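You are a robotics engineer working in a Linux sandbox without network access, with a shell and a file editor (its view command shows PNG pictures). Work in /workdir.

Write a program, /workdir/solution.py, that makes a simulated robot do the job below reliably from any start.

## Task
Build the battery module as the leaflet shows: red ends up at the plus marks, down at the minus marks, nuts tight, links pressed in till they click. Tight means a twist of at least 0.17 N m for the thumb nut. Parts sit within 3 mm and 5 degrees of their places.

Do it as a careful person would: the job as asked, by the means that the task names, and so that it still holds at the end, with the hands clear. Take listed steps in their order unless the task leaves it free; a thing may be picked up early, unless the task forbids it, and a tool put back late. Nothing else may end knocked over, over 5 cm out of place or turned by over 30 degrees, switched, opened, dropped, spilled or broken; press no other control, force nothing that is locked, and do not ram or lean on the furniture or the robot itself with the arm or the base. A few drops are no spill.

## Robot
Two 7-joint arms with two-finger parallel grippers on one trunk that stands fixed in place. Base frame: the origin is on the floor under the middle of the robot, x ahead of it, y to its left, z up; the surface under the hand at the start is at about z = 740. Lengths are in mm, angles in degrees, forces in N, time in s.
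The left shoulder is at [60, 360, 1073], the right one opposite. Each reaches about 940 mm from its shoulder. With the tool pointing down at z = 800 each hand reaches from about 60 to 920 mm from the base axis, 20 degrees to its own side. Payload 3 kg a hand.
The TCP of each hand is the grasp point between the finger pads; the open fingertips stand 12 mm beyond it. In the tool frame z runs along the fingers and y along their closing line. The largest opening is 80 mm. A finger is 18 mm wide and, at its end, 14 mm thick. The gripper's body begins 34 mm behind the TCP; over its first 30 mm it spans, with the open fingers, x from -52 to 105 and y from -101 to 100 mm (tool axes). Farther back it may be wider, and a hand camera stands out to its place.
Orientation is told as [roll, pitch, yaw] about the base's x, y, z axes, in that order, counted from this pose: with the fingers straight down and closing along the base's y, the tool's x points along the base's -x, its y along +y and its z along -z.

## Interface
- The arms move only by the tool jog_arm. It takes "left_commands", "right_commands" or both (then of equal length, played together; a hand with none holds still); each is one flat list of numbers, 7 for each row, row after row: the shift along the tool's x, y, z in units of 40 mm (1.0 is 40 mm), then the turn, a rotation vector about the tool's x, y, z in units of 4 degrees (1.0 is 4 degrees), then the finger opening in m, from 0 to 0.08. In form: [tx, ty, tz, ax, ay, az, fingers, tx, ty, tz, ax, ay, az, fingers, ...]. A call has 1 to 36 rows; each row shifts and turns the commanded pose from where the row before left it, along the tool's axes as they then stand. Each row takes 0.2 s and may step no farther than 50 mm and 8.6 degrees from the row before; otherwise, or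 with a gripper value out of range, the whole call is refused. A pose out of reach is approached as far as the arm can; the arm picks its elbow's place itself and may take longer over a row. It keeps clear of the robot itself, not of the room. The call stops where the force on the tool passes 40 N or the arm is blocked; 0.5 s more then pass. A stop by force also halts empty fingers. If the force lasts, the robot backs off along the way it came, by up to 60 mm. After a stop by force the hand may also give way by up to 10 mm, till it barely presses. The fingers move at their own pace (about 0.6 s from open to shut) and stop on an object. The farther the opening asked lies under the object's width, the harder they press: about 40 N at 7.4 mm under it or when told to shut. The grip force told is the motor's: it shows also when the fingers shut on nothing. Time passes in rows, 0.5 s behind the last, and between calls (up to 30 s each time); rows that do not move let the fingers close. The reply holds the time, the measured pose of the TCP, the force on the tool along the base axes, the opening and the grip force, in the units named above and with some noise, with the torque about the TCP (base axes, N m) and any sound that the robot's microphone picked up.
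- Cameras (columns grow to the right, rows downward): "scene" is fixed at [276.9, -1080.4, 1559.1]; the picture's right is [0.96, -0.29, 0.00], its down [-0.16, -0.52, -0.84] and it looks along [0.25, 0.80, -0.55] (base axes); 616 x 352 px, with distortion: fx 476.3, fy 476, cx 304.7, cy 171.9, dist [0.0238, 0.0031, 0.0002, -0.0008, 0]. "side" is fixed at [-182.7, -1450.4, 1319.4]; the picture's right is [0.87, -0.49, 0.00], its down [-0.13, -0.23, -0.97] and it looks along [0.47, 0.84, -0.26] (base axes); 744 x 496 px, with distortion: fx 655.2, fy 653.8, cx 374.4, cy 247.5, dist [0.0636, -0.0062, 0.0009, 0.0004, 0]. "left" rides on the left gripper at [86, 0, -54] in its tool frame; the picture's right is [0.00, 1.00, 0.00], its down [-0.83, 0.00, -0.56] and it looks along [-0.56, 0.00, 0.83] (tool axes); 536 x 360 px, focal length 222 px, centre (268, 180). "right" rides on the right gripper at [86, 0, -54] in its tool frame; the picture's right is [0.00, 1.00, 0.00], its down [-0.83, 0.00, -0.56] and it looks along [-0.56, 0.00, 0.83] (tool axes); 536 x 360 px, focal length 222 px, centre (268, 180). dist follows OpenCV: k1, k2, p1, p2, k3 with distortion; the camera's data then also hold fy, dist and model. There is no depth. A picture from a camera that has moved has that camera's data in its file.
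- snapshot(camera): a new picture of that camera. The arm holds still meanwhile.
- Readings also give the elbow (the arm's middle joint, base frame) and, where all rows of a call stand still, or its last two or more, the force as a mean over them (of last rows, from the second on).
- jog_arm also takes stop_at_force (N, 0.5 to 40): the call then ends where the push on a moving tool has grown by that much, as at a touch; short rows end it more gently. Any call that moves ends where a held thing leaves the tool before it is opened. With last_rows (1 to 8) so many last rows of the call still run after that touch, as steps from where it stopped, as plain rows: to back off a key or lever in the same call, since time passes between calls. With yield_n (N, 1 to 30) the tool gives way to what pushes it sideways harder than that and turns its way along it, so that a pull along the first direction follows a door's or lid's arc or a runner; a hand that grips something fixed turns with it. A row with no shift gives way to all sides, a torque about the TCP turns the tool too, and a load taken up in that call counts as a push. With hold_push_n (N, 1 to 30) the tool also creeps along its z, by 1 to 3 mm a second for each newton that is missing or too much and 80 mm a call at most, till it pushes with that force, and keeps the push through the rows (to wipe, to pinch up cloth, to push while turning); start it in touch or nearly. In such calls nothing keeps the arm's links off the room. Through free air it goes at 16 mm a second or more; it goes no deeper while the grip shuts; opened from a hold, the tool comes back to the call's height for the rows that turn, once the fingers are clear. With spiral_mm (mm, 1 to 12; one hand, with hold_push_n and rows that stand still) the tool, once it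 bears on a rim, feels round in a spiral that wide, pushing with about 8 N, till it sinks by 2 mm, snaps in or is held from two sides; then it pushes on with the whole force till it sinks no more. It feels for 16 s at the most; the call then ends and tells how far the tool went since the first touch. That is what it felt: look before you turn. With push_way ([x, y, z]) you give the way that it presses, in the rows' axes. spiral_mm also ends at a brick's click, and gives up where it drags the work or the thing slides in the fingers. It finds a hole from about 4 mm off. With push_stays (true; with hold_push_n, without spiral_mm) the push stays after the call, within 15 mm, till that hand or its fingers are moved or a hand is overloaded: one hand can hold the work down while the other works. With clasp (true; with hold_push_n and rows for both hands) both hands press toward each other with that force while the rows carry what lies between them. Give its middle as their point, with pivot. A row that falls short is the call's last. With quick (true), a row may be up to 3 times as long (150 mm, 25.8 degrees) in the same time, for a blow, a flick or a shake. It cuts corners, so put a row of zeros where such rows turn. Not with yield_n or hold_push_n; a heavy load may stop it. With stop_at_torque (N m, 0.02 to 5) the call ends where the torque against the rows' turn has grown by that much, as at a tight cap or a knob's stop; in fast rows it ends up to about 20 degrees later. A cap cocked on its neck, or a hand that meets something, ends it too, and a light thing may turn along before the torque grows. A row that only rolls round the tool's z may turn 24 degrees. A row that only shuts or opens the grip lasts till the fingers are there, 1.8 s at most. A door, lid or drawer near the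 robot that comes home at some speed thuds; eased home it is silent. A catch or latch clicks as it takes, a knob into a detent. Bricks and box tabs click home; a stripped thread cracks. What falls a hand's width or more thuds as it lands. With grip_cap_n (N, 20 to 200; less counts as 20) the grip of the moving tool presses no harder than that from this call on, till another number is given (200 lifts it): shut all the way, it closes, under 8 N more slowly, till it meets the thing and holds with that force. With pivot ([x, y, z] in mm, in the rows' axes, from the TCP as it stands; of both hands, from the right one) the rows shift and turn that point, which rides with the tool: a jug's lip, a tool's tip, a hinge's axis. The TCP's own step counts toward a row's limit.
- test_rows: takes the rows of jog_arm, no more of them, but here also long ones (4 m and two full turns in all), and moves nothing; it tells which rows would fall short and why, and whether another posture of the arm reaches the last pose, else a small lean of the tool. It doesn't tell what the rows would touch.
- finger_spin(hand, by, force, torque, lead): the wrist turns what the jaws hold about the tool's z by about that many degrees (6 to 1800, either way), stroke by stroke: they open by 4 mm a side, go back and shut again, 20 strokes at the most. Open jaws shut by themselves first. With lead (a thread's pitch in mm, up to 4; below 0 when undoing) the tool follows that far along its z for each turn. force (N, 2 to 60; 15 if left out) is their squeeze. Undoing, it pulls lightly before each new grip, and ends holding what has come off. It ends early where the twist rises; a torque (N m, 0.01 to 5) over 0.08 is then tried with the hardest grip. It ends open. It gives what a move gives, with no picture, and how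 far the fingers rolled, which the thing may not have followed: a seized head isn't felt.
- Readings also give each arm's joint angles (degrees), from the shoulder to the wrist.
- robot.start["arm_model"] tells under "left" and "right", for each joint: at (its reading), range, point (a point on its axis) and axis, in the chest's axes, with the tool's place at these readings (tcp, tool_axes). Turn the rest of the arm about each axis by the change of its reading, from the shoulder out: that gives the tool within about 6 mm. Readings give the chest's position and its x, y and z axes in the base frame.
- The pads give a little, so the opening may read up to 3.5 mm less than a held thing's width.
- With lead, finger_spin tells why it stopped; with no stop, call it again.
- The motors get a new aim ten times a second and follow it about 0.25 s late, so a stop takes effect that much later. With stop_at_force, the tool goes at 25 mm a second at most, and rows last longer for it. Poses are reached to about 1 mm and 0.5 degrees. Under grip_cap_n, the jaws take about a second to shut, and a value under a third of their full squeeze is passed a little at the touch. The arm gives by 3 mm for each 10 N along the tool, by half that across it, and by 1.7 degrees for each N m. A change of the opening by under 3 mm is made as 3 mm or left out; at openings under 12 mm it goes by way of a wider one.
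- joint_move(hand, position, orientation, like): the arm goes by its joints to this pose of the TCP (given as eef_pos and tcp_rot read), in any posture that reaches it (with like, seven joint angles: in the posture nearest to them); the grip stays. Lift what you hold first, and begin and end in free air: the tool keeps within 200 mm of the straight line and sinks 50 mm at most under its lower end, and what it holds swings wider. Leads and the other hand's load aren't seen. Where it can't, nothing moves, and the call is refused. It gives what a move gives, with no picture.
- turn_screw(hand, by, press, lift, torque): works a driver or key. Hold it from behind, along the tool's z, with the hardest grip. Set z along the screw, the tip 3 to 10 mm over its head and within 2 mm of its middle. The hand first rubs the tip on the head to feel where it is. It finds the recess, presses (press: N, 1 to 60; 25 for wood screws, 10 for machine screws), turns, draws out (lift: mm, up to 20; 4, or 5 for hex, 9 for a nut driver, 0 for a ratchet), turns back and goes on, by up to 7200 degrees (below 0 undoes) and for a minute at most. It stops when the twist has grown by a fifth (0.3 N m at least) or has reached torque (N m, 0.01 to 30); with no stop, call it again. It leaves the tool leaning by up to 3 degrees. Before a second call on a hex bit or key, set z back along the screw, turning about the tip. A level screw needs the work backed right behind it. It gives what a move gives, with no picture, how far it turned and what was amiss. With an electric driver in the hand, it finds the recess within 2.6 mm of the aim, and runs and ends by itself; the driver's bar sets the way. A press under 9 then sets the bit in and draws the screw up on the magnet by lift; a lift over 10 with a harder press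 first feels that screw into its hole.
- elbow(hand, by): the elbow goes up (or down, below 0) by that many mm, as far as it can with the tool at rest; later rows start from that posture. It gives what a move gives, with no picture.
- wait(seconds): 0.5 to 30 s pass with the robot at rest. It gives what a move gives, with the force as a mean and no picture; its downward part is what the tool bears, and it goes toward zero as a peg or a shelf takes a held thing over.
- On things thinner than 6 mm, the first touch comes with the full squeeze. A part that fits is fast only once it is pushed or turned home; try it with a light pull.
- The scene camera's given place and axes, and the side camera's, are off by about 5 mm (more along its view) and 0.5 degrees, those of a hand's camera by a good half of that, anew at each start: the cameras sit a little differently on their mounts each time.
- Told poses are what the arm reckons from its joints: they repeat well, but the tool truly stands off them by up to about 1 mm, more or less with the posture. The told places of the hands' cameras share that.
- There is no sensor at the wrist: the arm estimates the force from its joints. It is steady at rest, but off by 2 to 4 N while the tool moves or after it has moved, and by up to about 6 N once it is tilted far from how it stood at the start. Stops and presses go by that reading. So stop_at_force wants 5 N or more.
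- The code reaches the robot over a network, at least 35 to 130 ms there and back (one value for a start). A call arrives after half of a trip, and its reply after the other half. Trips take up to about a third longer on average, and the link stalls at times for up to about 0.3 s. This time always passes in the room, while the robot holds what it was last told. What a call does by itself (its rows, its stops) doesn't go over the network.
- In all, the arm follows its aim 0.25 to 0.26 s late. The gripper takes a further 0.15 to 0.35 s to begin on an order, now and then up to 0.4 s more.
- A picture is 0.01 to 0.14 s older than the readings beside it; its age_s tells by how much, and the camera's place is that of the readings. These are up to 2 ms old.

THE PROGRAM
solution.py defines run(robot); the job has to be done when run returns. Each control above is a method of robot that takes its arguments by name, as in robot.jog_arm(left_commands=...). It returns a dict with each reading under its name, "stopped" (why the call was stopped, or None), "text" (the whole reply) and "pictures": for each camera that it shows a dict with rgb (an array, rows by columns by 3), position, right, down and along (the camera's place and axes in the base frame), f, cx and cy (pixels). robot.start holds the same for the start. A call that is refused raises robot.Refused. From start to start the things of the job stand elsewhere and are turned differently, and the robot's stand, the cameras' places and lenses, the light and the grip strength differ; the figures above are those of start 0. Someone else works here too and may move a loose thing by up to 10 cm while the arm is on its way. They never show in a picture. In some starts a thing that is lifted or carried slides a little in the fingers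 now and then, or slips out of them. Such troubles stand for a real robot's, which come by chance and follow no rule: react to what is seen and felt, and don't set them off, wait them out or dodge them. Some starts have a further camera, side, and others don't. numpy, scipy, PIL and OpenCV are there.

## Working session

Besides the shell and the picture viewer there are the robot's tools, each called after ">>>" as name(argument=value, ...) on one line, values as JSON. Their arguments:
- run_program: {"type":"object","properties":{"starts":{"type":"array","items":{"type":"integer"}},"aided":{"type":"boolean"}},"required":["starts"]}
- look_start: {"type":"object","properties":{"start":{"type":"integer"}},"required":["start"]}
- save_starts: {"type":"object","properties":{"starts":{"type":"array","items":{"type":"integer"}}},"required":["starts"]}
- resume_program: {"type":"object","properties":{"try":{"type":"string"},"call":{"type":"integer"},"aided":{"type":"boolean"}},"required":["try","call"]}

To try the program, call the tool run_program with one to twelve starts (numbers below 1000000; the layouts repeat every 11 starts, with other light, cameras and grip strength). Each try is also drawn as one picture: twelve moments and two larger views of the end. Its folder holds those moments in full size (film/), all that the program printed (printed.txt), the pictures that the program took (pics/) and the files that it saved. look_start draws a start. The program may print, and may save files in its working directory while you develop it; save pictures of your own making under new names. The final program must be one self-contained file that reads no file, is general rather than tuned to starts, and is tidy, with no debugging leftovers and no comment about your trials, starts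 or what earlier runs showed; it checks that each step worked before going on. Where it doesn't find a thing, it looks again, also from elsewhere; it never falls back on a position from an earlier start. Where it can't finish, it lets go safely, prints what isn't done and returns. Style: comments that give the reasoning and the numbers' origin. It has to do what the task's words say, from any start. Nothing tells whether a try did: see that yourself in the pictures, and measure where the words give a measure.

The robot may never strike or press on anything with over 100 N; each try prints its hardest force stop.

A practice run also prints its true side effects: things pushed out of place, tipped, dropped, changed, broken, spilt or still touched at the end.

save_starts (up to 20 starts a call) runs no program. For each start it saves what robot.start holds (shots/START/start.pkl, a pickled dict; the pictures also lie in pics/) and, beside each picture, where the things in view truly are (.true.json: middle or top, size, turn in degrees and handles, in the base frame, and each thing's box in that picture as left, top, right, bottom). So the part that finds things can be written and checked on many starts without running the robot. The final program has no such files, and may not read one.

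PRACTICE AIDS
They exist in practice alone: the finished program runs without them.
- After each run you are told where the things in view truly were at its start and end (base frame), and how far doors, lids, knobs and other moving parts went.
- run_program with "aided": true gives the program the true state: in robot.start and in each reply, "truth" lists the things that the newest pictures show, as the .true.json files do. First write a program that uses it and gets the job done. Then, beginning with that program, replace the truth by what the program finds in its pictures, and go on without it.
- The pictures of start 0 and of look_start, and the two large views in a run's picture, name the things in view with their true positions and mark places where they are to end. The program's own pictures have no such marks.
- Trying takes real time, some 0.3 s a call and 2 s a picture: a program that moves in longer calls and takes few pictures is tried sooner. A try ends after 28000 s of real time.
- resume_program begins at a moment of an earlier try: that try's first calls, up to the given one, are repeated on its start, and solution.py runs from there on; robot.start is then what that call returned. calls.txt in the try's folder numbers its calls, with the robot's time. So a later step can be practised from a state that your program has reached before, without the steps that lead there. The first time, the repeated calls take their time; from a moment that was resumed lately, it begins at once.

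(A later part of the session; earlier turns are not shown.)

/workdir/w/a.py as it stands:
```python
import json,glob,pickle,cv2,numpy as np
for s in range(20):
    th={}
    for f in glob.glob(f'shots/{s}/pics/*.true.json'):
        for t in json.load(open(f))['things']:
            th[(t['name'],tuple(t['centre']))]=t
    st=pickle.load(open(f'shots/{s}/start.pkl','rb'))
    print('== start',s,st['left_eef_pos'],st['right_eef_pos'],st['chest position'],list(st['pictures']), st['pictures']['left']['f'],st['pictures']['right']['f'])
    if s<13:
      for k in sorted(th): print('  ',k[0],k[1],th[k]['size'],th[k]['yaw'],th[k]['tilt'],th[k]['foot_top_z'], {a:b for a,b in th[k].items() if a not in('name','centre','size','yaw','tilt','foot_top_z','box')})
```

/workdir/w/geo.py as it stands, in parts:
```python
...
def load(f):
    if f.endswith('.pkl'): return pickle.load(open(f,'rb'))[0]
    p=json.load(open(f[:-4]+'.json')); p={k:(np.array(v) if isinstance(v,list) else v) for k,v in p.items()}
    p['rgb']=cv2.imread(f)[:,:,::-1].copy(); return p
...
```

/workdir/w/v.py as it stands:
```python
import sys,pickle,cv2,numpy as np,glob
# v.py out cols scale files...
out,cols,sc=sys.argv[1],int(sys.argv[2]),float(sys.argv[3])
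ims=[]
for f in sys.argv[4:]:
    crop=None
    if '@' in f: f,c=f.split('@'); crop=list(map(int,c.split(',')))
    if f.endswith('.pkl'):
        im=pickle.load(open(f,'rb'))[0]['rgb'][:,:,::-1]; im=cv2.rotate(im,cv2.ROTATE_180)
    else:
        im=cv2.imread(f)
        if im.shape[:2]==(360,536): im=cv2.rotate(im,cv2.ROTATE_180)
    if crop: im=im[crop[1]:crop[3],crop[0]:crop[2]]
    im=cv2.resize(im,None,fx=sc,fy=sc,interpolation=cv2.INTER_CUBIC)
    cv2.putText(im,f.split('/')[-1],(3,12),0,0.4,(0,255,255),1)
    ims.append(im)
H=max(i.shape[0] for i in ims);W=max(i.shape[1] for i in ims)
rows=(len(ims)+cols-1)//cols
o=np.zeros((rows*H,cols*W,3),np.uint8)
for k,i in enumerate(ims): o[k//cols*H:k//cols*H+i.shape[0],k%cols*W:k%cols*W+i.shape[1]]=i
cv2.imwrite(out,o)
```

View /workdir/start0/pics/000_scene.png

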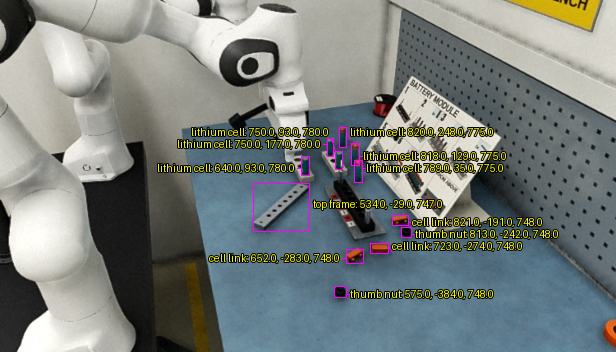

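```bash
cd /workdir && ls runs/002_start1 runs/006_start12 runs/007_start12; rm -f w/o.png; python3 w/v.py w/o.png 3 1 runs/002_start1/leaf*.pkl runs/002_start1/link*.pkl runs/002_start1/hold*.pkl; python3 w/a.py | head -230
```

```text
runs/002_start1:
calls.txt
cell0.pkl
cell1.pkl
film
film.png
frame0.pkl
frame1.pkl
hold0.pkl
hold1.pkl
hold2.pkl
leaf0.pkl
leaf1.pkl
leaf2.pkl
leaf3.pkl
leaf4.pkl
leaf5.pkl
link0.pkl
link1.pkl
link2.pkl
link3.pkl
link_up0.pkl
link_up1.pkl
nut0.pkl
pics
printed.txt
solution.py

runs/006_start12:
calls.txt
cells.pkl
film
film.png
fin.pkl
fout.pkl
fouts.pkl
fover.pkl
log.txt
nheld.pkl
non.pkl
nover.pkl
npre.pkl
pics
printed.txt
solution.py

runs/007_start12:
calls.txt
film
film.png
fpre.pkl
log.txt
pics
printed.txt
solution.py
== start 0 [478.2, 215.7, 1064.3] [493.5, -226.6, 1064.4] [-0.0, 0.0, 1072.9] ['scene', 'right', 'left', 'side'] 222.4 222.4
   cell link (652.0, -283.0, 748.0) [44.0, 16.0, 23.0] -161.0 92 [739.0, 756.0] {}
   cell link (723.0, -274.0, 748.0) [44.0, 16.0, 23.0] -18.0 92 [739.0, 756.0] {}
   cell link (821.0, -191.0, 748.0) [44.0, 16.0, 23.0] 180.0 92 [739.0, 756.0] {}
   lithium cell (640.0, 93.0, 780.0) [21.0, 21.0, 70.0] -90.0 180 [745.0, 815.0] {}
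   lithium cell (750.0, 93.0, 780.0) [21.0, 21.0, 70.0] -90.0 180 [745.0, 815.0] {}
   lithium cell (750.0, 177.0, 780.0) [21.0, 21.0, 70.0] -90.0 180 [745.0, 815.0] {}
   lithium cell (789.0, 35.0, 775.0) [21.0, 21.0, 70.0] -61.0 0 [740.0, 810.0] {}
   lithium cell (818.0, 129.0, 775.0) [21.0, 21.0, 70.0] 54.0 0 [740.0, 810.0] {}
   lithium cell (820.0, 248.0, 775.0) [21.0, 21.0, 70.0] 160.0 0 [740.0, 810.0] {}
   thumb nut (575.0, -384.0, 748.0) [25.0, 25.0, 17.0] -82.0 0 [740.0, 757.0] {}
   thumb nut (813.0, -242.0, 748.0) [25.0, 25.0, 17.0] -20.0 0 [740.0, 757.0] {}
   top frame (534.0, -29.0, 747.0) [222.0, 36.0, 15.0] 40.0 0 [740.0, 755.0] {}
== start 1 [494.5, 365.5, 1130.5] [655.2, -130.6, 1068.1] [-0.1, 0.1, 1072.9] ['scene', 'right', 'left', 'side'] 222.4 222.4
   cell link (488.0, 56.0, 748.0) [44.0, 16.0, 23.0] 12.0 92 [739.0, 756.0] {}
   cell link (552.0, -82.0, 748.0) [44.0, 16.0, 23.0] -110.0 92 [739.0, 756.0] {}
   cell link (664.0, -170.0, 751.0) [44.0, 16.0, 23.0] -62.0 0 [740.0, 763.0] {}
   leaflet (874.0, -62.0, 873.0) [420.0, 193.0, 265.0] -96.0 0 [740.0, 1005.0] {}
   lithium cell (444.0, 225.0, 775.0) [21.0, 21.0, 70.0] 97.0 0 [740.0, 810.0] {}
   lithium cell (560.0, 399.0, 775.0) [21.0, 21.0, 70.0] 75.0 0 [740.0, 810.0] {}
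   lithium cell (586.0, 53.0, 775.0) [21.0, 21.0, 70.0] 142.0 0 [740.0, 810.0] {}
   lithium cell (590.0, 243.0, 780.0) [21.0, 21.0, 70.0] -90.0 180 [745.0, 815.0] {}
   lithium cell (700.0, 243.0, 780.0) [21.0, 21.0, 70.0] -90.0 180 [745.0, 815.0] {}
   lithium cell (700.0, 327.0, 780.0) [21.0, 21.0, 70.0] -90.0 180 [745.0, 815.0] {}
   thumb nut (486.0, -241.0, 748.0) [25.0, 25.0, 17.0] -80.0 0 [740.0, 757.0] {}
   thumb nut (555.0, -235.0, 748.0) [25.0, 25.0, 17.0] 19.0 0 [740.0, 757.0] {}
   top frame (472.0, 162.0, 747.0) [222.0, 36.0, 15.0] -7.0 0 [740.0, 755.0] {}
== start 2 [512.5, 371.2, 1062.5] [667.5, -131.8, 1047.3] [-0.0, -0.2, 1073.0] ['scene', 'right', 'left', 'side'] 222.4 222.4
   cell link (628.0, 12.0, 748.0) [44.0, 16.0, 23.0] -98.0 92 [739.0, 756.0] {}
   cell link (649.0, -118.0, 748.0) [44.0, 16.0, 23.0] 46.0 92 [739.0, 756.0] {}
   cell link (729.0, -127.0, 748.0) [44.0, 16.0, 23.0] 108.0 92 [739.0, 756.0] {}
   leaflet (956.0, -22.0, 873.0) [420.0, 193.0, 265.0] -79.0 0 [740.0, 1005.0] {}
   lithium cell (579.0, 183.0, 775.0) [21.0, 21.0, 70.0] -20.0 0 [740.0, 810.0] {}
   lithium cell (640.0, 243.0, 780.0) [21.0, 21.0, 70.0] -90.0 180 [745.0, 815.0] {}
   lithium cell (647.0, 139.0, 775.0) [21.0, 21.0, 70.0] -34.0 0 [740.0, 810.0] {}
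   lithium cell (695.0, 213.0, 775.0) [21.0, 21.0, 70.0] -22.0 0 [740.0, 810.0] {}
   lithium cell (750.0, 243.0, 780.0) [21.0, 21.0, 70.0] -90.0 180 [745.0, 815.0] {}
   lithium cell (750.0, 327.0, 780.0) [21.0, 21.0, 70.0] -90.0 180 [745.0, 815.0] {}
   thumb nut (720.0, -195.0, 748.0) [25.0, 25.0, 17.0] -142.0 0 [740.0, 757.0] {}
   thumb nut (752.0, -302.0, 748.0) [25.0, 25.0, 17.0] 124.0 0 [740.0, 757.0] {}
   top frame (476.0, 91.0, 747.0) [222.0, 36.0, 15.0] -168.0 0 [740.0, 755.0] {}
== start 3 [644.2, 269.6, 1084.7] [633.0, -147.4, 1051.6] [0.1, -0.2, 1072.8] ['scene', 'right', 'left', 'side'] 222.4 222.4
   cell link (669.0, -58.0, 748.0) [44.0, 16.0, 23.0] -179.0 92 [739.0, 756.0] {}
   cell link (673.0, -134.0, 748.0) [44.0, 16.0, 23.0] 39.0 92 [739.0, 756.0] {}
   cell link (754.0, -161.0, 748.0) [44.0, 16.0, 23.0] -153.0 92 [739.0, 756.0] {}
   lithium cell (668.0, 102.0, 775.0) [21.0, 21.0, 70.0] 161.0 0 [740.0, 810.0] {}
   lithium cell (690.0, 193.0, 780.0) [21.0, 21.0, 70.0] -90.0 180 [745.0, 815.0] {}
   lithium cell (778.0, 340.0, 775.0) [21.0, 21.0, 70.0] 9.0 0 [740.0, 810.0] {}
   lithium cell (800.0, 193.0, 780.0) [21.0, 21.0, 70.0] -90.0 180 [745.0, 815.0] {}
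   lithium cell (800.0, 277.0, 780.0) [21.0, 21.0, 70.0] -90.0 180 [745.0, 815.0] {}
   lithium cell (901.0, 382.0, 775.0) [21.0, 21.0, 70.0] 152.0 0 [740.0, 810.0] {}
   thumb nut (574.0, -154.0, 748.0) [25.0, 25.0, 17.0] 107.0 0 [740.0, 757.0] {}
   thumb nut (757.0, -268.0, 748.0) [25.0, 25.0, 17.0] 12.0 0 [740.0, 757.0] {}
   top frame (557.0, 83.0, 747.0) [222.0, 36.0, 15.0] 77.0 0 [740.0, 755.0] {}
== start 4 [572.2, 290.2, 1129.3] [623.9, -229.8, 1118.3] [-0.1, -0.1, 1073.0] ['scene', 'right', 'left', 'side'] 222.4 222.4
   cell link (471.0, -191.0, 748.0) [44.0, 16.0, 23.0] -103.0 92 [739.0, 756.0] {}
   cell link (625.0, -209.0, 751.0) [44.0, 16.0, 23.0] -110.0 0 [740.0, 763.0] {}
   cell link (712.0, -162.0, 748.0) [44.0, 16.0, 23.0] 97.0 92 [739.0, 756.0] {}
   lithium cell (524.0, 124.0, 775.0) [21.0, 21.0, 70.0] 104.0 0 [740.0, 810.0] {}
   lithium cell (590.0, 193.0, 780.0) [21.0, 21.0, 70.0] -90.0 180 [745.0, 815.0] {}
   lithium cell (700.0, 193.0, 780.0) [21.0, 21.0, 70.0] -90.0 180 [745.0, 815.0] {}
   lithium cell (700.0, 277.0, 780.0) [21.0, 21.0, 70.0] -90.0 180 [745.0, 815.0] {}
   lithium cell (761.0, 28.0, 775.0) [21.0, 21.0, 70.0] 56.0 0 [740.0, 810.0] {}
   lithium cell (761.0, 137.0, 775.0) [21.0, 21.0, 70.0] -43.0 0 [740.0, 810.0] {}
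   thumb nut (715.0, -323.0, 748.0) [25.0, 25.0, 17.0] -179.0 0 [740.0, 757.0] {}
   thumb nut (767.0, -218.0, 748.0) [25.0, 25.0, 17.0] 53.0 0 [740.0, 757.0] {}
   top frame (500.0, -53.0, 747.0) [222.0, 36.0, 15.0] -128.0 0 [740.0, 755.0] {}
== start 5 [567.9, 391.0, 1060.3] [530.5, -113.2, 1108.6] [-0.1, -0.1, 1073.0] ['scene', 'right', 'left', 'side'] 222.4 222.4
   cell link (572.0, -146.0, 748.0) [44.0, 16.0, 23.0] 159.0 92 [739.0, 756.0] {}
   cell link (767.0, -117.0, 748.0) [44.0, 16.0, 23.0] -167.0 92 [739.0, 756.0] {}
   cell link (859.0, -1.0, 748.0) [44.0, 16.0, 23.0] 73.0 92 [739.0, 756.0] {}
   lithium cell (638.0, 202.0, 775.0) [21.0, 21.0, 70.0] -38.0 0 [740.0, 810.0] {}
   lithium cell (690.0, 243.0, 780.0) [21.0, 21.0, 70.0] -90.0 180 [745.0, 815.0] {}
   lithium cell (760.0, 213.0, 775.0) [21.0, 21.0, 70.0] 88.0 0 [740.0, 810.0] {}
   lithium cell (800.0, 243.0, 780.0) [21.0, 21.0, 70.0] -90.0 180 [745.0, 815.0] {}
   lithium cell (800.0, 327.0, 780.0) [21.0, 21.0, 70.0] -90.0 180 [745.0, 815.0] {}
   lithium cell (857.0, 149.0, 775.0) [21.0, 21.0, 70.0] 112.0 0 [740.0, 810.0] {}
   thumb nut (731.0, -284.0, 748.0) [25.0, 25.0, 17.0] 115.0 0 [740.0, 757.0] {}
   thumb nut (855.0, -208.0, 748.0) [25.0, 25.0, 17.0] 53.0 0 [740.0, 757.0] {}
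   top frame (607.0, 12.0, 747.0) [222.0, 36.0, 15.0] -47.0 0 [740.0, 755.0] {}
== start 6 [579.2, 193.1, 1084.0] [524.1, -248.4, 1110.5] [-0.2, 0.1, 1073.1] ['scene', 'right', 'left', 'side'] 222.4 222.4
   cell link (469.0, -196.0, 748.0) [44.0, 16.0, 23.0] 159.0 92 [739.0, 756.0] {}
   cell link (609.0, -255.0, 748.0) [44.0, 16.0, 23.0] -62.0 92 [739.0, 756.0] {}
   cell link (667.0, -321.0, 748.0) [44.0, 16.0, 23.0] 166.0 92 [739.0, 756.0] {}
   lithium cell (496.0, -121.0, 775.0) [21.0, 21.0, 70.0] -82.0 0 [740.0, 810.0] {}
   lithium cell (553.0, 41.0, 775.0) [21.0, 21.0, 70.0] -167.0 0 [740.0, 810.0] {}
   lithium cell (590.0, 93.0, 780.0) [21.0, 21.0, 70.0] -90.0 180 [745.0, 815.0] {}
   lithium cell (700.0, 93.0, 780.0) [21.0, 21.0, 70.0] -90.0 180 [745.0, 815.0] {}
   lithium cell (700.0, 177.0, 780.0) [21.0, 21.0, 70.0] -90.0 180 [745.0, 815.0] {}
   lithium cell (801.0, 97.0, 775.0) [21.0, 21.0, 70.0] 43.0 0 [740.0, 810.0] {}
   thumb nut (447.0, -261.0, 748.0) [25.0, 25.0, 17.0] 93.0 0 [740.0, 757.0] {}
   thumb nut (589.0, -376.0, 748.0) [25.0, 25.0, 17.0] -87.0 0 [740.0, 757.0] {}
   top frame (756.0, -192.0, 747.0) [222.0, 36.0, 15.0] 94.0 0 [740.0, 755.0] {}
== start 7 [513.4, 152.1, 1041.2] [575.5, -371.2, 1103.3] [0.0, 0.0, 1072.9] ['scene', 'right', 'left', 'side'] 222.4 222.4
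   cell link (482.0, -313.0, 748.0) [44.0, 16.0, 23.0] -176.0 92 [739.0, 756.0] {}
   cell link (580.0, -218.0, 748.0) [44.0, 16.0, 23.0] 25.0 92 [739.0, 756.0] {}
   cell link (759.0, -119.0, 748.0) [44.0, 16.0, 23.0] -153.0 92 [739.0, 756.0] {}
   lithium cell (488.0, 55.0, 775.0) [21.0, 21.0, 70.0] -154.0 0 [740.0, 810.0] {}
   lithium cell (590.0, 93.0, 780.0) [21.0, 21.0, 70.0] -90.0 180 [745.0, 815.0] {}
   lithium cell (700.0, 93.0, 780.0) [21.0, 21.0, 70.0] -90.0 180 [745.0, 815.0] {}
   lithium cell (700.0, 177.0, 780.0) [21.0, 21.0, 70.0] -90.0 180 [745.0, 815.0] {}
   lithium cell (750.0, -65.0, 775.0) [21.0, 21.0, 70.0] 117.0 0 [740.0, 810.0] {}
   lithium cell (769.0, 44.0, 775.0) [21.0, 21.0, 70.0] -156.0 0 [740.0, 810.0] {}
   thumb nut (599.0, -379.0, 748.0) [25.0, 25.0, 17.0] 17.0 0 [740.0, 757.0] {}
   thumb nut (781.0, -369.0, 748.0) [25.0, 25.0, 17.0] 98.0 0 [740.0, 757.0] {}
   top frame (463.0, -93.0, 747.0) [222.0, 36.0, 15.0] -83.0 0 [740.0, 755.0] {}
== start 8 [472.9, 266.5, 1115.9] [497.9, -148.1, 1029.2] [0.0, -0.0, 1072.9] ['scene', 'right', 'left', 'side'] 222.4 222.4
   cell link (649.0, -92.0, 748.0) [44.0, 16.0, 23.0] 74.0 92 [739.0, 756.0] {}
   cell link (705.0, -185.0, 748.0) [44.0, 16.0, 23.0] -100.0 92 [739.0, 756.0] {}
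   cell link (869.0, -163.0, 748.0) [44.0, 16.0, 23.0] -49.0 92 [739.0, 756.0] {}
   lithium cell (603.0, 282.0, 775.0) [21.0, 21.0, 70.0] -114.0 0 [740.0, 810.0] {}
   lithium cell (690.0, 193.0, 780.0) [21.0, 21.0, 70.0] -90.0 180 [745.0, 815.0] {}
   lithium cell (800.0, 193.0, 780.0) [21.0, 21.0, 70.0] -90.0 180 [745.0, 815.0] {}
   lithium cell (800.0, 277.0, 780.0) [21.0, 21.0, 70.0] -90.0 180 [745.0, 815.0] {}
   lithium cell (865.0, 114.0, 775.0) [21.0, 21.0, 70.0] -84.0 0 [740.0, 810.0] {}
   lithium cell (949.0, 277.0, 775.0) [21.0, 21.0, 70.0] 59.0 0 [740.0, 810.0] {}
   thumb nut (633.0, -324.0, 748.0) [25.0, 25.0, 17.0] -77.0 0 [740.0, 757.0] {}
   thumb nut (758.0, -338.0, 748.0) [25.0, 25.0, 17.0] 41.0 0 [740.0, 757.0] {}
   top frame (599.0, 80.0, 747.0) [222.0, 36.0, 15.0] 110.0 0 [740.0, 755.0] {}
== start 9 [641.0, 234.8, 1032.2] [588.2, -238.4, 1095.9] [-0.0, -0.1, 1072.9] ['scene', 'right', 'left', 'side'] 222.4 222.4
   cell link (595.0, -256.0, 748.0) [44.0, 16.0, 23.0] 54.0 92 [739.0, 756.0] {}
   cell link (632.0, -174.0, 748.0) [44.0, 16.0, 23.0] -153.0 92 [739.0, 756.0] {}
   cell link (754.0, -146.0, 748.0) [44.0, 16.0, 23.0] 156.0 92 [739.0, 756.0] {}
   lithium cell (414.0, 210.0, 775.0) [21.0, 21.0, 70.0] -47.0 0 [740.0, 810.0] {}
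   lithium cell (584.0, 77.0, 775.0) [21.0, 21.0, 70.0] 101.0 0 [740.0, 810.0] {}
   lithium cell (590.0, 193.0, 780.0) [21.0, 21.0, 70.0] -90.0 180 [745.0, 815.0] {}
   lithium cell (700.0, 193.0, 780.0) [21.0, 21.0, 70.0] -90.0 180 [745.0, 815.0] {}
   lithium cell (700.0, 277.0, 780.0) [21.0, 21.0, 70.0] -90.0 180 [745.0, 815.0] {}
   lithium cell (753.0, -6.0, 775.0) [21.0, 21.0, 70.0] -2.0 0 [740.0, 810.0] {}
   thumb nut (447.0, -174.0, 748.0) [25.0, 25.0, 17.0] -41.0 0 [740.0, 757.0] {}
   thumb nut (757.0, -336.0, 748.0) [25.0, 25.0, 17.0] -152.0 0 [740.0, 757.0] {}
   top frame (486.0, -19.0, 747.0) [222.0, 36.0, 15.0] 104.0 0 [740.0, 755.0] {}
== start 10 [551.1, 340.7, 1039.1] [623.6, -198.8, 1083.1] [0.0, 0.1, 1073.0] ['scene', 'right', 'left', 'side'] 222.4 222.4
   cell link (540.0, -75.0, 748.0) [44.0, 16.0, 23.0] -10.0 92 [739.0, 756.0] {}
   cell link (678.0, -164.0, 748.0) [44.0, 16.0, 23.0] 158.0 92 [739.0, 756.0] {}
   cell link (709.0, -101.0, 748.0) [44.0, 16.0, 23.0] -21.0 92 [739.0, 756.0] {}
   lithium cell (583.0, 335.0, 775.0) [21.0, 21.0, 70.0] 177.0 0 [740.0, 810.0] {}
   lithium cell (690.0, 243.0, 780.0) [21.0, 21.0, 70.0] -90.0 180 [745.0, 815.0] {}
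   lithium cell (746.0, 254.0, 775.0) [21.0, 21.0, 70.0] -78.0 0 [740.0, 810.0] {}
   lithium cell (800.0, 243.0, 780.0) [21.0, 21.0, 70.0] -90.0 180 [745.0, 815.0] {}
   lithium cell (800.0, 327.0, 780.0) [21.0, 21.0, 70.0] -90.0 180 [745.0, 815.0] {}
   lithium cell (859.0, 187.0, 775.0) [21.0, 21.0, 70.0] 21.0 0 [740.0, 810.0] {}
   thumb nut (625.0, -251.0, 748.0) [25.0, 25.0, 17.0] -166.0 0 [740.0, 757.0] {}
   thumb nut (770.0, -172.0, 748.0) [25.0, 25.0, 17.0] -131.0 0 [740.0, 757.0] {}
   top frame (509.0, 87.0, 747.0) [222.0, 36.0, 15.0] -41.0 0 [740.0, 755.0] {}
== start 11 [644.4, 215.5, 1078.8] [525.5, -193.3, 1038.0] [0.0, -0.1, 1073.0] ['scene', 'right', 'left', 'side'] 222.4 222.4
   cell link (652.0, -283.0, 748.0) [44.0, 16.0, 23.0] -161.0 92 [739.0, 756.0] {}
   cell link (723.0, -274.0, 748.0) [44.0, 16.0, 23.0] -18.0 92 [739.0, 756.0] {}
   cell link (821.0, -191.0, 748.0) [44.0, 16.0, 23.0] 180.0 92 [739.0, 756.0] {}
   lithium cell (640.0, 93.0, 780.0) [21.0, 21.0, 70.0] -90.0 180 [745.0, 815.0] {}
   lithium cell (750.0, 93.0, 780.0) [21.0, 21.0, 70.0] -90.0 180 [745.0, 815.0] {}
   lithium cell (750.0, 177.0, 780.0) [21.0, 21.0, 70.0] -90.0 180 [745.0, 815.0] {}
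   lithium cell (789.0, 35.0, 775.0) [21.0, 21.0, 70.0] -61.0 0 [740.0, 810.0] {}
   lithium cell (818.0, 129.0, 775.0) [21.0, 21.0, 70.0] 54.0 0 [740.0, 810.0] {}
   lithium cell (820.0, 248.0, 775.0) [21.0, 21.0, 70.0] 160.0 0 [740.0, 810.0] {}
   thumb nut (575.0, -384.0, 748.0) [25.0, 25.0, 17.0] -82.0 0 [740.0, 757.0] {}
   thumb nut (813.0, -242.0, 748.0) [25.0, 25.0, 17.0] -20.0 0 [740.0, 757.0] {}
   top frame (534.0, -29.0, 747.0) [222.0, 36.0, 15.0] 40.0 0 [740.0, 755.0] {}
== start 12 [492.4, 419.8, 1114.5] [409.1, -35.9, 1095.6] [0.3, -0.1, 1073.3] ['scene', 'right', 'left', 'side'] 222.4 222.4
   cell link (488.0, 56.0, 748.0) [44.0, 16.0, 23.0] 12.0 92 [739.0, 756.0] {}
   cell link (552.0, -82.0, 748.0) [44.0, 16.0, 23.0] -110.0 92 [739.0, 756.0] {}
   cell link (664.0, -170.0, 751.0) [44.0, 16.0, 23.0] -62.0 0 [740.0, 763.0] {}
   lithium cell (444.0, 225.0, 775.0) [21.0, 21.0, 70.0] 97.0 0 [740.0, 810.0] {}
   lithium cell (560.0, 399.0, 775.0) [21.0, 21.0, 70.0] 75.0 0 [740.0, 810.0] {}
   lithium cell (586.0, 53.0, 775.0) [21.0, 21.0, 70.0] 142.0 0 [740.0, 810.0] {}
   lithium cell (590.0, 243.0, 780.0) [21.0, 21.0, 70.0] -90.0 180 [745.0, 815.0] {}
   lithium cell (700.0, 243.0, 780.0) [21.0, 21.0, 70.0] -90.0 180 [745.0, 815.0] {}
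   lithium cell (700.0, 327.0, 780.0) [21.0, 21.0, 70.0] -90.0 180 [745.0, 815.0] {}
   thumb nut (486.0, -241.0, 748.0) [25.0, 25.0, 17.0] -80.0 0 [740.0, 757.0] {}
   thumb nut (555.0, -235.0, 748.0) [25.0, 25.0, 17.0] 19.0 0 [740.0, 757.0] {}
   top frame (472.0, 162.0, 747.0) [222.0, 36.0, 15.0] -7.0 0 [740.0, 755.0] {}
== start 13 [550.2, 411.6, 1103.5] [404.8, -65.1, 1071.0] [-0.0, -0.1, 1073.1] ['scene', 'right', 'left', 'side'] 222.4 222.4
== start 14 [491.5, 278.1, 1054.3] [652.9, -183.8, 1126.3] [-0.0, -0.1, 1073.1] ['scene', 'right', 'left', 'side'] 222.4 222.4
== start 15 [544.6, 227.2, 1040.3] [649.3, -249.2, 1030.9] [0.2, -0.0, 1073.0] ['scene', 'right', 'left', 'side'] 222.4 222.4
== start 16 [545.2, 251.9, 1042.8] [540.4, -187.9, 1025.7] [0.0, -0.1, 1073.1] ['scene', 'right', 'left', 'side'] 222.4 222.4
== start 17 [631.5, 117.2, 1129.3] [594.6, -293.4, 1079.5] [0.1, 0.1, 1072.9] ['scene', 'right', 'left', 'side'] 222.4 222.4
== start 18 [477.2, 204.7, 1102.4] [570.0, -264.9, 1089.8] [-0.0, -0.1, 1073.1] ['scene', 'right', 'left', 'side'] 222.4 222.4
== start 19 [494.4, 217.9, 1105.3] [518.0, -187.6, 1118.2] [0.1, -0.1, 1073.0] ['scene', 'right', 'left', 'side'] 222.4 222.4
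```

View /workdir/w/o.png

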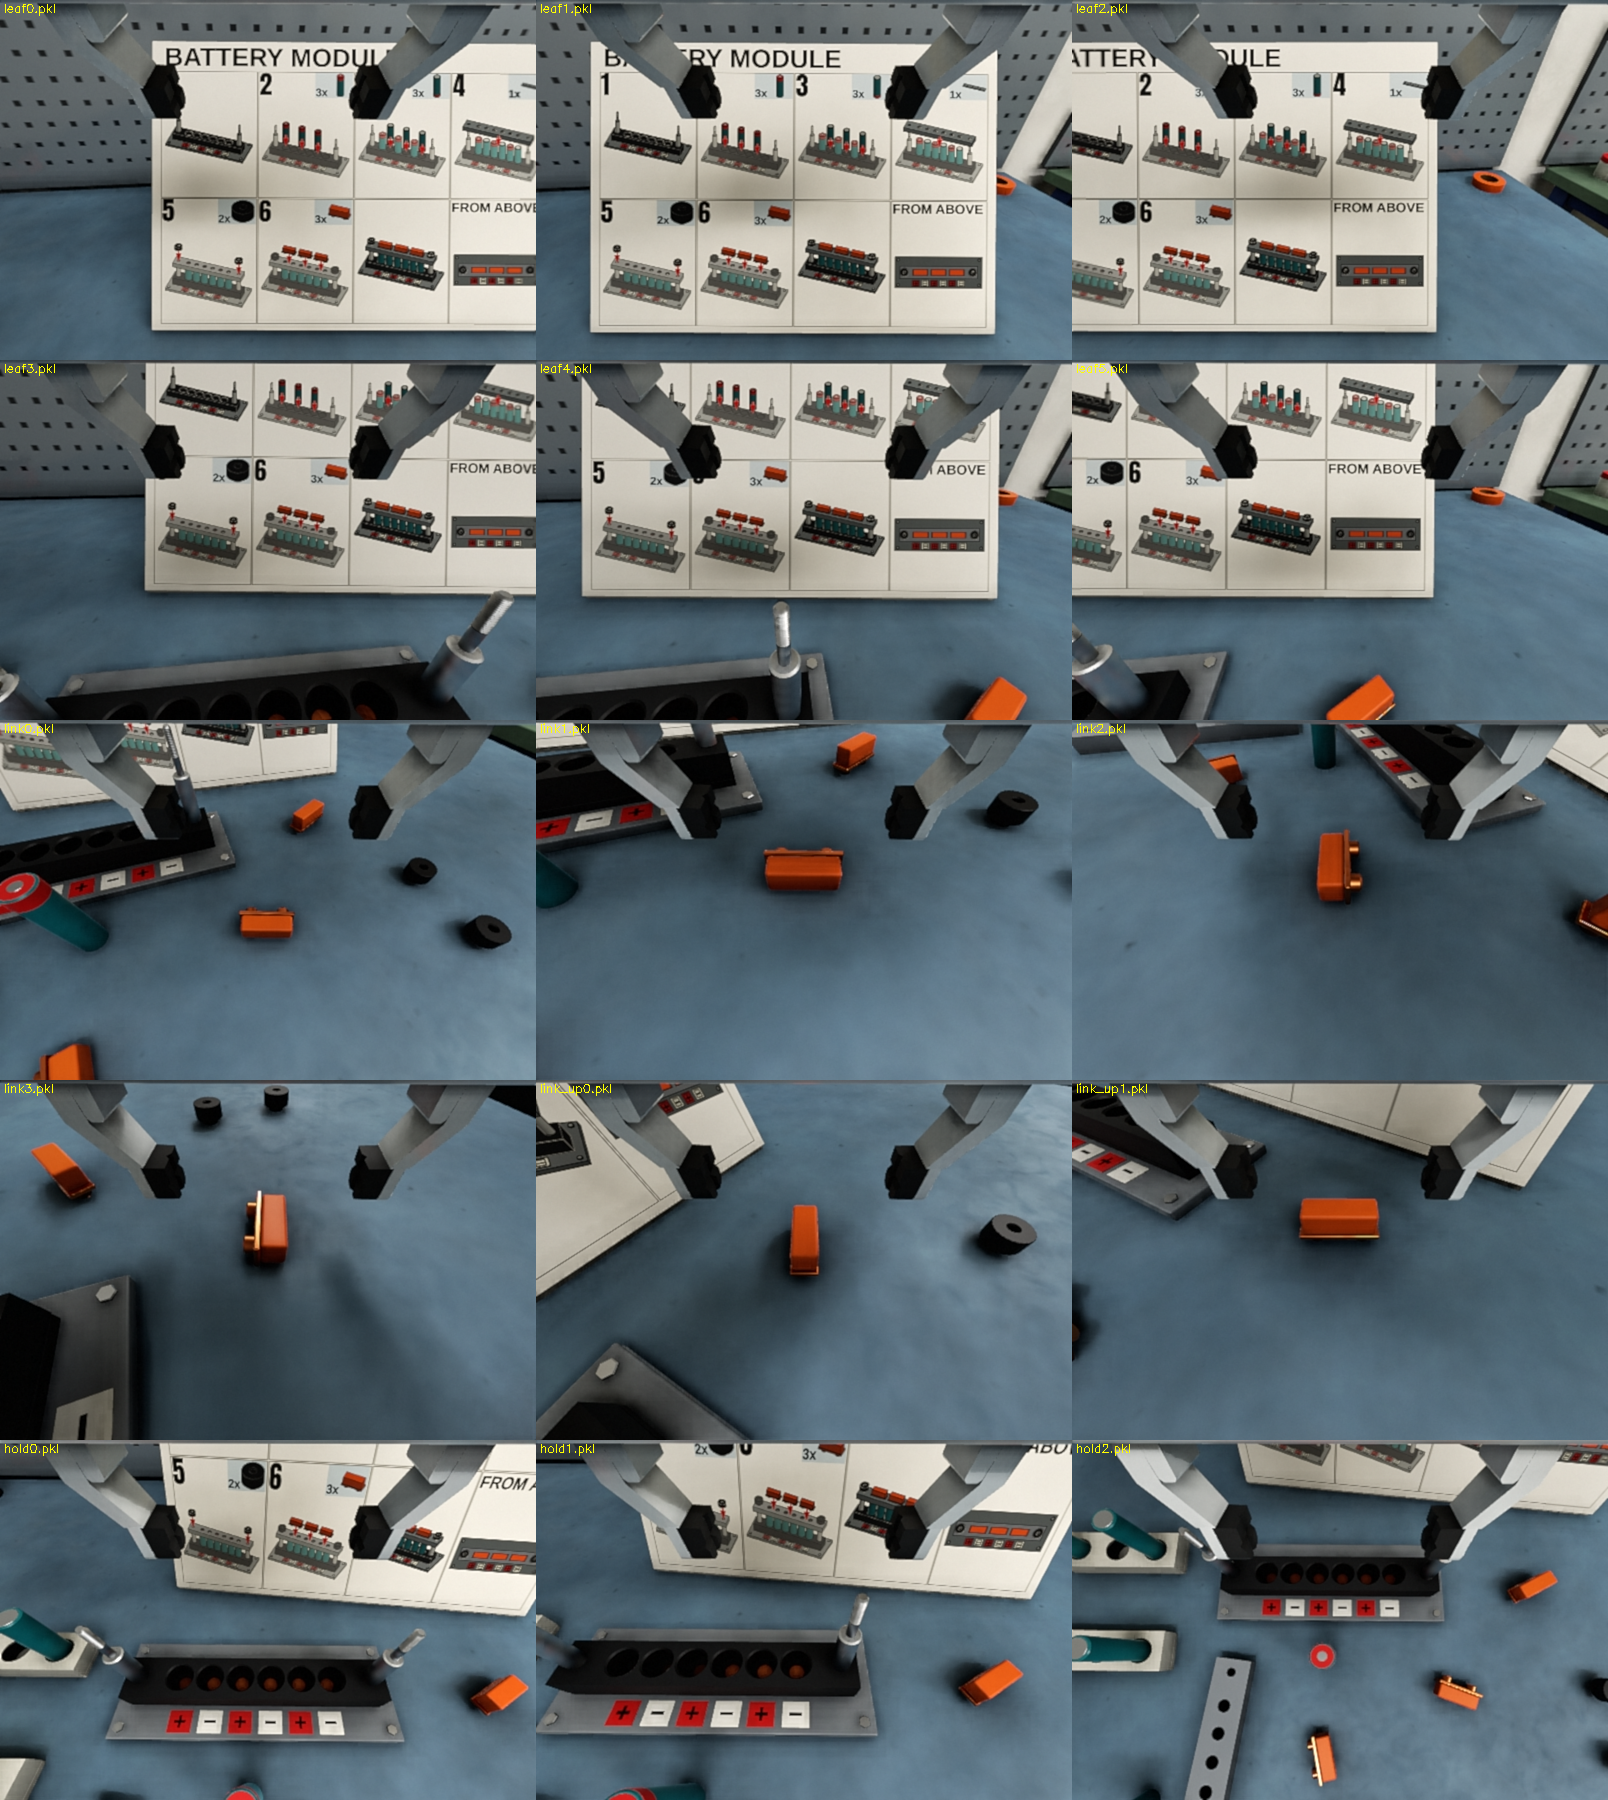

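```bash
mkdir -p /workdir/src && cd /workdir && cat > src/a_head.py <<'EOF'
"""Build the battery module of the leaflet: cells, top frame, thumb nuts, links.

The hand cameras find every thing by fitting its measured shape to the pictures.
A part that does not lie ready for its place (on its side, or too far out) is first
set down upright on free table. Over its place, one picture shows both the part in
the fingers and the holder, so that the errors of arm and camera cancel.
Lengths are in mm, angles in degrees; a pose is a 4 x 4 matrix in the base frame.
"""
import itertools

import cv2
import numpy as np
from scipy.ndimage import map_coordinates
from scipy.spatial.transform import Rotation

TABLE = 740.0
EX, EY, EZ = np.eye(3)
DOWN = np.diag([-1.0, 1.0, -1.0])  # the tool's axes at roll = pitch = yaw = 0


class Trouble(Exception):
    """A step went wrong in a way that a fresh look and another try may mend."""


# ---------------------------------------------------------------- geometry

def turn(degrees):
    """Rotation matrix (or matrices) for a rotation vector given in degrees."""
    return Rotation.from_rotvec(np.radians(degrees)).as_matrix()


def rotvec(matrix):
    return np.degrees(Rotation.from_matrix(matrix).as_rotvec())


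def pose(place=(0, 0, 0), axes=np.eye(3)):
    """One pose, or a stack of them."""
    place, axes = np.asarray(place, float), np.asarray(axes, float)
    out = np.zeros(np.broadcast_shapes(place.shape[:-1], axes.shape[:-2]) + (4, 4))
    out[..., :3, :3], out[..., :3, 3], out[..., 3, 3] = axes, place, 1
    return out


def carry(frame, points):
    """Points given in a frame (or in each of a stack of frames), seen from outside it."""
    return points @ np.swapaxes(frame[..., :3, :3], -1, -2) + frame[..., None, :3, 3]


def nudged(frame, change):
    """The pose shifted by change[:3] and turned about its own origin by change[3:]."""
    change = np.asarray(change, float)
    return pose(frame[..., :3, 3] + change[..., :3], turn(change[..., 3:]) @ frame[..., :3, :3])


def raised(frame, by):
    return pose(frame[:3, 3] + by * EZ, frame[:3, :3])


def angle(a, b):
    return np.degrees(np.arctan2(np.linalg.norm(np.cross(a, b), axis=-1), np.sum(a * b, -1)))


def swing(a, b):
    """Rotation vector of the shortest turn that takes direction a to direction b."""
    axis = np.cross(a, b)
    size = np.linalg.norm(axis)
    return (axis / size if size > 1e-9 else EX) * angle(a, b)


def tool_axes(yaw=0.0, pitch=0.0):
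    return turn(yaw * EZ) @ turn(pitch * EY) @ DOWN

EOF
cat > src/d_arm.py <<'EOF'

# ---------------------------------------------------------------- the arms

class Arm:
    """One arm, driven by absolute poses. The rows of jog_arm are relative to the
    commanded pose, which the robot does not tell, so it is tracked here as `aim`."""

    def __init__(self, robot, side):
        self.robot, self.side = robot, side
        self.sign = 1 if side == "left" else -1
        self.shoulder = np.array([60.0, 360.0 * self.sign, 1073.0])
        self.offset = np.zeros(3)
        self.read(robot.start)
        self.aim, self.opening = self.tool, self.width

    def read(self, reply):
        self.reply = reply
        self.told = np.array(reply[self.side + "_eef_pos"], float)
        axes = Rotation.from_euler("xyz", reply[self.side + "_tcp_rot"], degrees=True).as_matrix()
        self.tool = pose(self.told + self.offset, axes @ DOWN)
        self.width = reply[self.side + "_gripper_width"]

    def wrist_angles(self, tool):
        """The tool's lean (a rotation vector) and its yaw. The yaw is counted round the
        middle of the last joint's range, so a plain blend of two never crosses its stop."""
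        lean = swing(-EZ, tool[:3, 2])
        across = turn(-lean) @ tool[:3, 1]
        yaw = np.degrees(np.arctan2(-across[0], across[1]))
        middle = self.middle_yaw(tool)
        return lean, middle + (yaw - middle + 180) % 360 - 180

    def middle_yaw(self, tool):
        out = tool[:3, 3] - self.shoulder
        return np.degrees(np.arctan2(out[1], out[0])) - 45 * self.sign

    def between(self, start, end, step, twist):
        """Poses from start (left out) to end, at most step mm and twist degrees apart."""
        (lean0, yaw0), (lean1, yaw1) = self.wrist_angles(start), self.wrist_angles(end)
        sweep = np.hypot(yaw1 - yaw0, np.linalg.norm(lean1 - lean0))
        shift = end[:3, 3] - start[:3, 3]
        count = int(max(1, np.ceil(np.linalg.norm(shift) / step), np.ceil(sweep / twist)))
        while True:
            part = np.linspace(0, 1, count + 1)[:, None]
            axes = turn(lean0 + part * (lean1 - lean0)) @ turn((yaw0 + part * (yaw1 - yaw0)) * EZ) @ DOWN
            if np.linalg.norm(rotvec(axes[1:] @ axes[:-1].transpose(0, 2, 1)), axis=1).max() <= twist:
                return list(pose(start[:3, 3] + part * shift, axes)[1:])
            count += 1

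    def rows(self, poses):
        out = []
        for before, after in zip([self.aim] + poses, poses):
            change = np.linalg.inv(before) @ after
            out += [*change[:3, 3] / 40, *rotvec(change[:3, :3]) / 4, self.opening / 1000]
        return {self.side + "_commands": [float(value) for value in out]}

    def go(self, *way, opening=None, step=45, rest=0, **options):
        """Move through the poses; returns why the robot stopped, or None."""
        if opening is not None:
            self.opening = float(np.clip(opening, 0, 80))
        poses = []
        for start, end in zip((self.aim,) + way, way):
            # The arm trails its aim by a row, so a still row keeps it from cutting a corner.
            poses += [start] * bool(poses) + self.between(start, end, step, 8)
        poses += (poses[-1:] or [self.aim]) * rest
        for first in range(0, len(poses), 36):
            batch = poses[first:first + 36]
            self.read(self.robot.jog_arm(**self.rows(batch), **options))
            self.aim = batch[-1]
            if self.reply["stopped"]:
                break
        miss = np.r_[self.tool[:3, 3] - self.aim[:3, 3], rotvec(self.tool[:3, :3] @ self.aim[:3, :3].T)]
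        if self.reply["stopped"] or "hold_push_n" in options or np.linalg.norm(miss[:3]) > 2.5:
            self.aim = self.tool
        else:
            # Half of the miss is taken as an error of the tracked aim, half as joint friction.
            self.aim = nudged(self.aim, miss / 2)
        return self.reply["stopped"]

    def reaches(self, way):
        poses = []
        for start, end in zip([self.aim] + way, way):
            poses += self.between(start, end, 1000, 45)
        try:
            return "every row is in reach" in self.robot.test_rows(**self.rows(poses))["text"]
        except self.robot.Refused:
            return False
EOF
cat > src/rec.py <<'EOF'
import pickle, time
LOG=open('log.txt','w')
def log(*a): print(*a,file=LOG,flush=True)
def run(robot):
    t0=time.time()
    out=[]
    arms=[Arm(robot,'left'),Arm(robot,'right')]
    for a in arms: out.append((a.side,'start',robot.start['pictures'][a.side],{k:v for k,v in robot.start.items() if k!='pictures'}))
    def snap(a,tag):
        r=robot.snapshot(camera=a.side)
        out.append((a.side,tag,r['pictures'][a.side],{k:v for k,v in a.reply.items() if k!='pictures'}))
    for a in arms[::-1]:
        a.go(pose([400,430*a.sign,1050],tool_axes()))
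    for a in arms:
        s=a.sign
        for x,y,z,p in ((460,330,1000,20),(720,330,980,15),(640,80,980,15),(480,60,980,15)):
            st=a.go(pose([x,y*s,z],tool_axes(0,p)),rest=1); snap(a,'survey'); log(st,a.told,a.reply['clock'])
        # holder from the two survey pictures: red marks
        import glob
        H=HOLDERS[int(STARTS_KEY(robot))]
        for yaw,dy,dx in ((0,0,0),(-75*s,0,-20),(75*s,0,-20)):
            P=pose([H[0]+dx,H[1]+dy,885],tool_axes(yaw,0))
            ok=a.reaches([P]); log('reach',ok,P[:3,3],yaw)
            if ok:
                st=a.go(P,rest=2); snap(a,'holder'); log(st,a.told,a.reply['clock'])
        a.go(pose([400,430*a.sign,1050],tool_axes()))
    pickle.dump(out,open('rec.pkl','wb'))
    log('wall',time.time()-t0)
EOF
python3 - <<'EOF'
import pickle,json,glob,numpy as np
H={}
for s in range(11):
    st=pickle.load(open(f'/workdir/shots/{s}/start.pkl','rb'))
    c=set()
    for f in glob.glob(f'/workdir/shots/{s}/pics/*.true.json'):
        for t in json.load(open(f))['things']:
            if t['name']=='lithium cell' and t['tilt']==180: c.add(tuple(t['centre']))
    c=min(c); H[s]=(c[0]+80,c[1]+42-235,st['left_eef_pos'][:2])
print(H)
open('/workdir/src/rec.py','a').write('HOLDERS=%r\ndef STARTS_KEY(robot): return min(HOLDERS,key=lambda k:np.hypot(*(np.array(robot.start["left_eef_pos"][:2])-HOLDERS[k][2])))\n'%H)
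EOF
cat src/a_head.py src/d_arm.py src/rec.py > solution.py; python3 -c "import solution"
```

```text
{0: (720.0, -100.0, [478.2, 215.7]), 1: (670.0, 50.0, [494.5, 365.5]), 2: (720.0, 50.0, [512.5, 371.2]), 3: (770.0, 0.0, [644.2, 269.6]), 4: (670.0, 0.0, [572.2, 290.2]), 5: (770.0, 50.0, [567.9, 391.0]), 6: (670.0, -100.0, [579.2, 193.1]), 7: (670.0, -100.0, [513.4, 152.1]), 8: (770.0, 0.0, [472.9, 266.5]), 9: (670.0, 0.0, [641.0, 234.8]), 10: (770.0, 50.0, [551.1, 340.7])}
```

>>> run_program(starts=[0,1,2,3], aided=true)

```text
start 0: the program ran to its end; ended at 47 s after 38 calls; force stops 0; side effects: none; picture: runs/008_start0/film.png
truly, at the start (base frame, mm): lithium cell middle [820.0, 248.0, 775.0], turned 160.0 degrees; lithium cell middle [818.0, 129.0, 775.0], turned 54.0 degrees; lithium cell middle [640.0, 93.0, 780.0], turned -90.0 degrees; lithium cell middle [750.0, 177.0, 780.0], turned -90.0 degrees; lithium cell middle [789.0, 35.0, 775.0], turned -61.0 degrees; lithium cell middle [750.0, 93.0, 780.0], turned -90.0 degrees; top frame middle [534.0, -29.0, 747.0], turned 40.0 degrees; thumb nut middle [575.0, -384.0, 748.0], turned -82.0 degrees; thumb nut middle [813.0, -242.0, 748.0], turned -20.0 degrees; cell link middle [652.0, -283.0, 748.0], turned -161.0 degrees; cell link middle [723.0, -274.0, 748.0], turned -18.0 degrees; cell link middle [821.0, -191.0, 748.0], turned 180.0 degrees
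truly, at the end (base frame, mm): lithium cell middle [820.0, 248.0, 775.0], turned 160.0 degrees; lithium cell middle [818.0, 129.0, 775.0], turned 54.0 degrees; lithium cell middle [640.0, 93.0, 780.0], turned -90.0 degrees; lithium cell middle [750.0, 177.0, 780.0], turned -90.0 degrees; lithium cell middle [789.0, 35.0, 775.0], turned -61.0 degrees; lithium cell middle [750.0, 93.0, 780.0], turned -90.0 degrees; top frame middle [534.0, -29.0, 747.0], turned 40.0 degrees; thumb nut middle [575.0, -384.0, 748.0], turned -82.0 degrees; thumb nut middle [813.0, -242.0, 748.0], turned -20.0 degrees; cell link middle [652.0, -283.0, 748.0], turned -161.0 degrees; cell link middle [723.0, -274.0, 748.0], turned -18.0 degrees; cell link middle [821.0, -191.0, 748.0], turned 180.0 degrees

start 1: the program ran to its end; ended at 46 s after 38 calls; force stops 0; side effects: none; picture: runs/008_start1/film.png
truly, at the start (base frame, mm): lithium cell middle [444.0, 225.0, 775.0], turned 97.0 degrees; lithium cell middle [586.0, 53.0, 775.0], turned 142.0 degrees; lithium cell middle [590.0, 243.0, 780.0], turned -90.0 degrees; lithium cell middle [700.0, 327.0, 780.0], turned -90.0 degrees; lithium cell middle [560.0, 399.0, 775.0], turned 75.0 degrees; lithium cell middle [700.0, 243.0, 780.0], turned -90.0 degrees; top frame middle [472.0, 162.0, 747.0], turned -7.0 degrees; thumb nut middle [555.0, -235.0, 748.0], turned 19.0 degrees; thumb nut middle [486.0, -241.0, 748.0], turned -80.0 degrees; cell link middle [488.0, 56.0, 748.0], turned 12.0 degrees; cell link middle [552.0, -82.0, 748.0], turned -110.0 degrees; cell link middle [664.0, -170.0, 751.0], turned -62.0 degrees; leaflet middle [874.0, -62.0, 873.0], turned -96.0 degrees
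truly, at the end (base frame, mm): lithium cell middle [444.0, 225.0, 775.0], turned 97.0 degrees; lithium cell middle [586.0, 53.0, 775.0], turned 142.0 degrees; lithium cell middle [590.0, 243.0, 780.0], turned -90.0 degrees; lithium cell middle [700.0, 327.0, 780.0], turned -90.0 degrees; lithium cell middle [560.0, 399.0, 775.0], turned 75.0 degrees; lithium cell middle [700.0, 243.0, 780.0], turned -90.0 degrees; top frame middle [472.0, 162.0, 747.0], turned -7.0 degrees; thumb nut middle [555.0, -235.0, 748.0], turned 19.0 degrees; thumb nut middle [486.0, -241.0, 748.0], turned -80.0 degrees; cell link middle [488.0, 56.0, 748.0], turned 12.0 degrees; cell link middle [552.0, -82.0, 748.0], turned -110.0 degrees; cell link middle [664.0, -170.0, 751.0], turned -62.0 degrees

start 2: the program crashed; ended at 0 s after 1 calls; force stops 0; side effects: none; picture: runs/008_start2/film.png
truly, at the start (base frame, mm): lithium cell middle [579.0, 183.0, 775.0], turned -20.0 degrees; lithium cell middle [647.0, 139.0, 775.0], turned -34.0 degrees; lithium cell middle [640.0, 243.0, 780.0], turned -90.0 degrees; lithium cell middle [750.0, 327.0, 780.0], turned -90.0 degrees; lithium cell middle [695.0, 213.0, 775.0], turned -22.0 degrees; lithium cell middle [750.0, 243.0, 780.0], turned -90.0 degrees; top frame middle [476.0, 91.0, 747.0], turned -168.0 degrees; thumb nut middle [752.0, -302.0, 748.0], turned 124.0 degrees; thumb nut middle [720.0, -195.0, 748.0], turned -142.0 degrees; cell link middle [628.0, 12.0, 748.0], turned -98.0 degrees; cell link middle [649.0, -118.0, 748.0], turned 46.0 degrees; cell link middle [729.0, -127.0, 748.0], turned 108.0 degrees; leaflet middle [956.0, -22.0, 873.0], turned -79.0 degrees
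truly, at the end (base frame, mm): lithium cell middle [579.0, 183.0, 775.0], turned -20.0 degrees; lithium cell middle [647.0, 139.0, 775.0], turned -34.0 degrees; lithium cell middle [640.0, 243.0, 780.0], turned -90.0 degrees; lithium cell middle [750.0, 327.0, 780.0], turned -90.0 degrees; lithium cell middle [695.0, 213.0, 775.0], turned -22.0 degrees; lithium cell middle [750.0, 243.0, 780.0], turned -90.0 degrees; top frame middle [476.0, 91.0, 747.0], turned -168.0 degrees; thumb nut middle [752.0, -302.0, 748.0], turned 124.0 degrees; thumb nut middle [720.0, -195.0, 748.0], turned -142.0 degrees; cell link middle [628.0, 12.0, 748.0], turned -98.0 degrees; cell link middle [649.0, -118.0, 748.0], turned 46.0 degrees; cell link middle [729.0, -127.0, 748.0], turned 108.0 degrees; leaflet middle [956.0, -22.0, 873.0], turned -79.0 degrees
Traceback (most recent call last):
  File "solution.py", line 171, in run
    a.go(pose([400,430*a.sign,1050],tool_axes()))
    ~~~~^^^^^^^^^^^^^^^^^^^^^^^^^^^^^^^^^^^^^^^^^
  File "solution.py", line 139, in go
    self.read(self.robot.jog_arm(**self.rows(batch), **options))
              ~~~~~~~~~~~~~~~~~~^^^^^^^^^^^^^^^^^^^^^^^^^^^^^^^
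Refused: 0.08009999999999999 is not a number from 0 to 0.08

start 3: the program ran to its end; ended at 48 s after 38 calls; force stops 0; side effects: none; picture: runs/008_start3/film.png
truly, at the start (base frame, mm): lithium cell middle [668.0, 102.0, 775.0], turned 161.0 degrees; lithium cell middle [778.0, 340.0, 775.0], turned 9.0 degrees; lithium cell middle [690.0, 193.0, 780.0], turned -90.0 degrees; lithium cell middle [800.0, 277.0, 780.0], turned -90.0 degrees; lithium cell middle [901.0, 382.0, 775.0], turned 152.0 degrees; lithium cell middle [800.0, 193.0, 780.0], turned -90.0 degrees; top frame middle [557.0, 83.0, 747.0], turned 77.0 degrees; thumb nut middle [574.0, -154.0, 748.0], turned 107.0 degrees; thumb nut middle [757.0, -268.0, 748.0], turned 12.0 degrees; cell link middle [673.0, -134.0, 748.0], turned 39.0 degrees; cell link middle [669.0, -58.0, 748.0], turned -179.0 degrees; cell link middle [754.0, -161.0, 748.0], turned -153.0 degrees
truly, at the end (base frame, mm): lithium cell middle [668.0, 102.0, 775.0], turned 161.0 degrees; lithium cell middle [778.0, 340.0, 775.0], turned 9.0 degrees; lithium cell middle [690.0, 193.0, 780.0], turned -90.0 degrees; lithium cell middle [800.0, 277.0, 780.0], turned -90.0 degrees; lithium cell middle [901.0, 382.0, 775.0], turned 152.0 degrees; lithium cell middle [800.0, 193.0, 780.0], turned -90.0 degrees; top frame middle [557.0, 83.0, 747.0], turned 77.0 degrees; thumb nut middle [574.0, -154.0, 748.0], turned 107.0 degrees; thumb nut middle [757.0, -268.0, 748.0], turned 12.0 degrees; cell link middle [673.0, -134.0, 748.0], turned 39.0 degrees; cell link middle [669.0, -58.0, 748.0], turned -179.0 degrees; cell link middle [754.0, -161.0, 748.0], turned -153.0 degrees
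```

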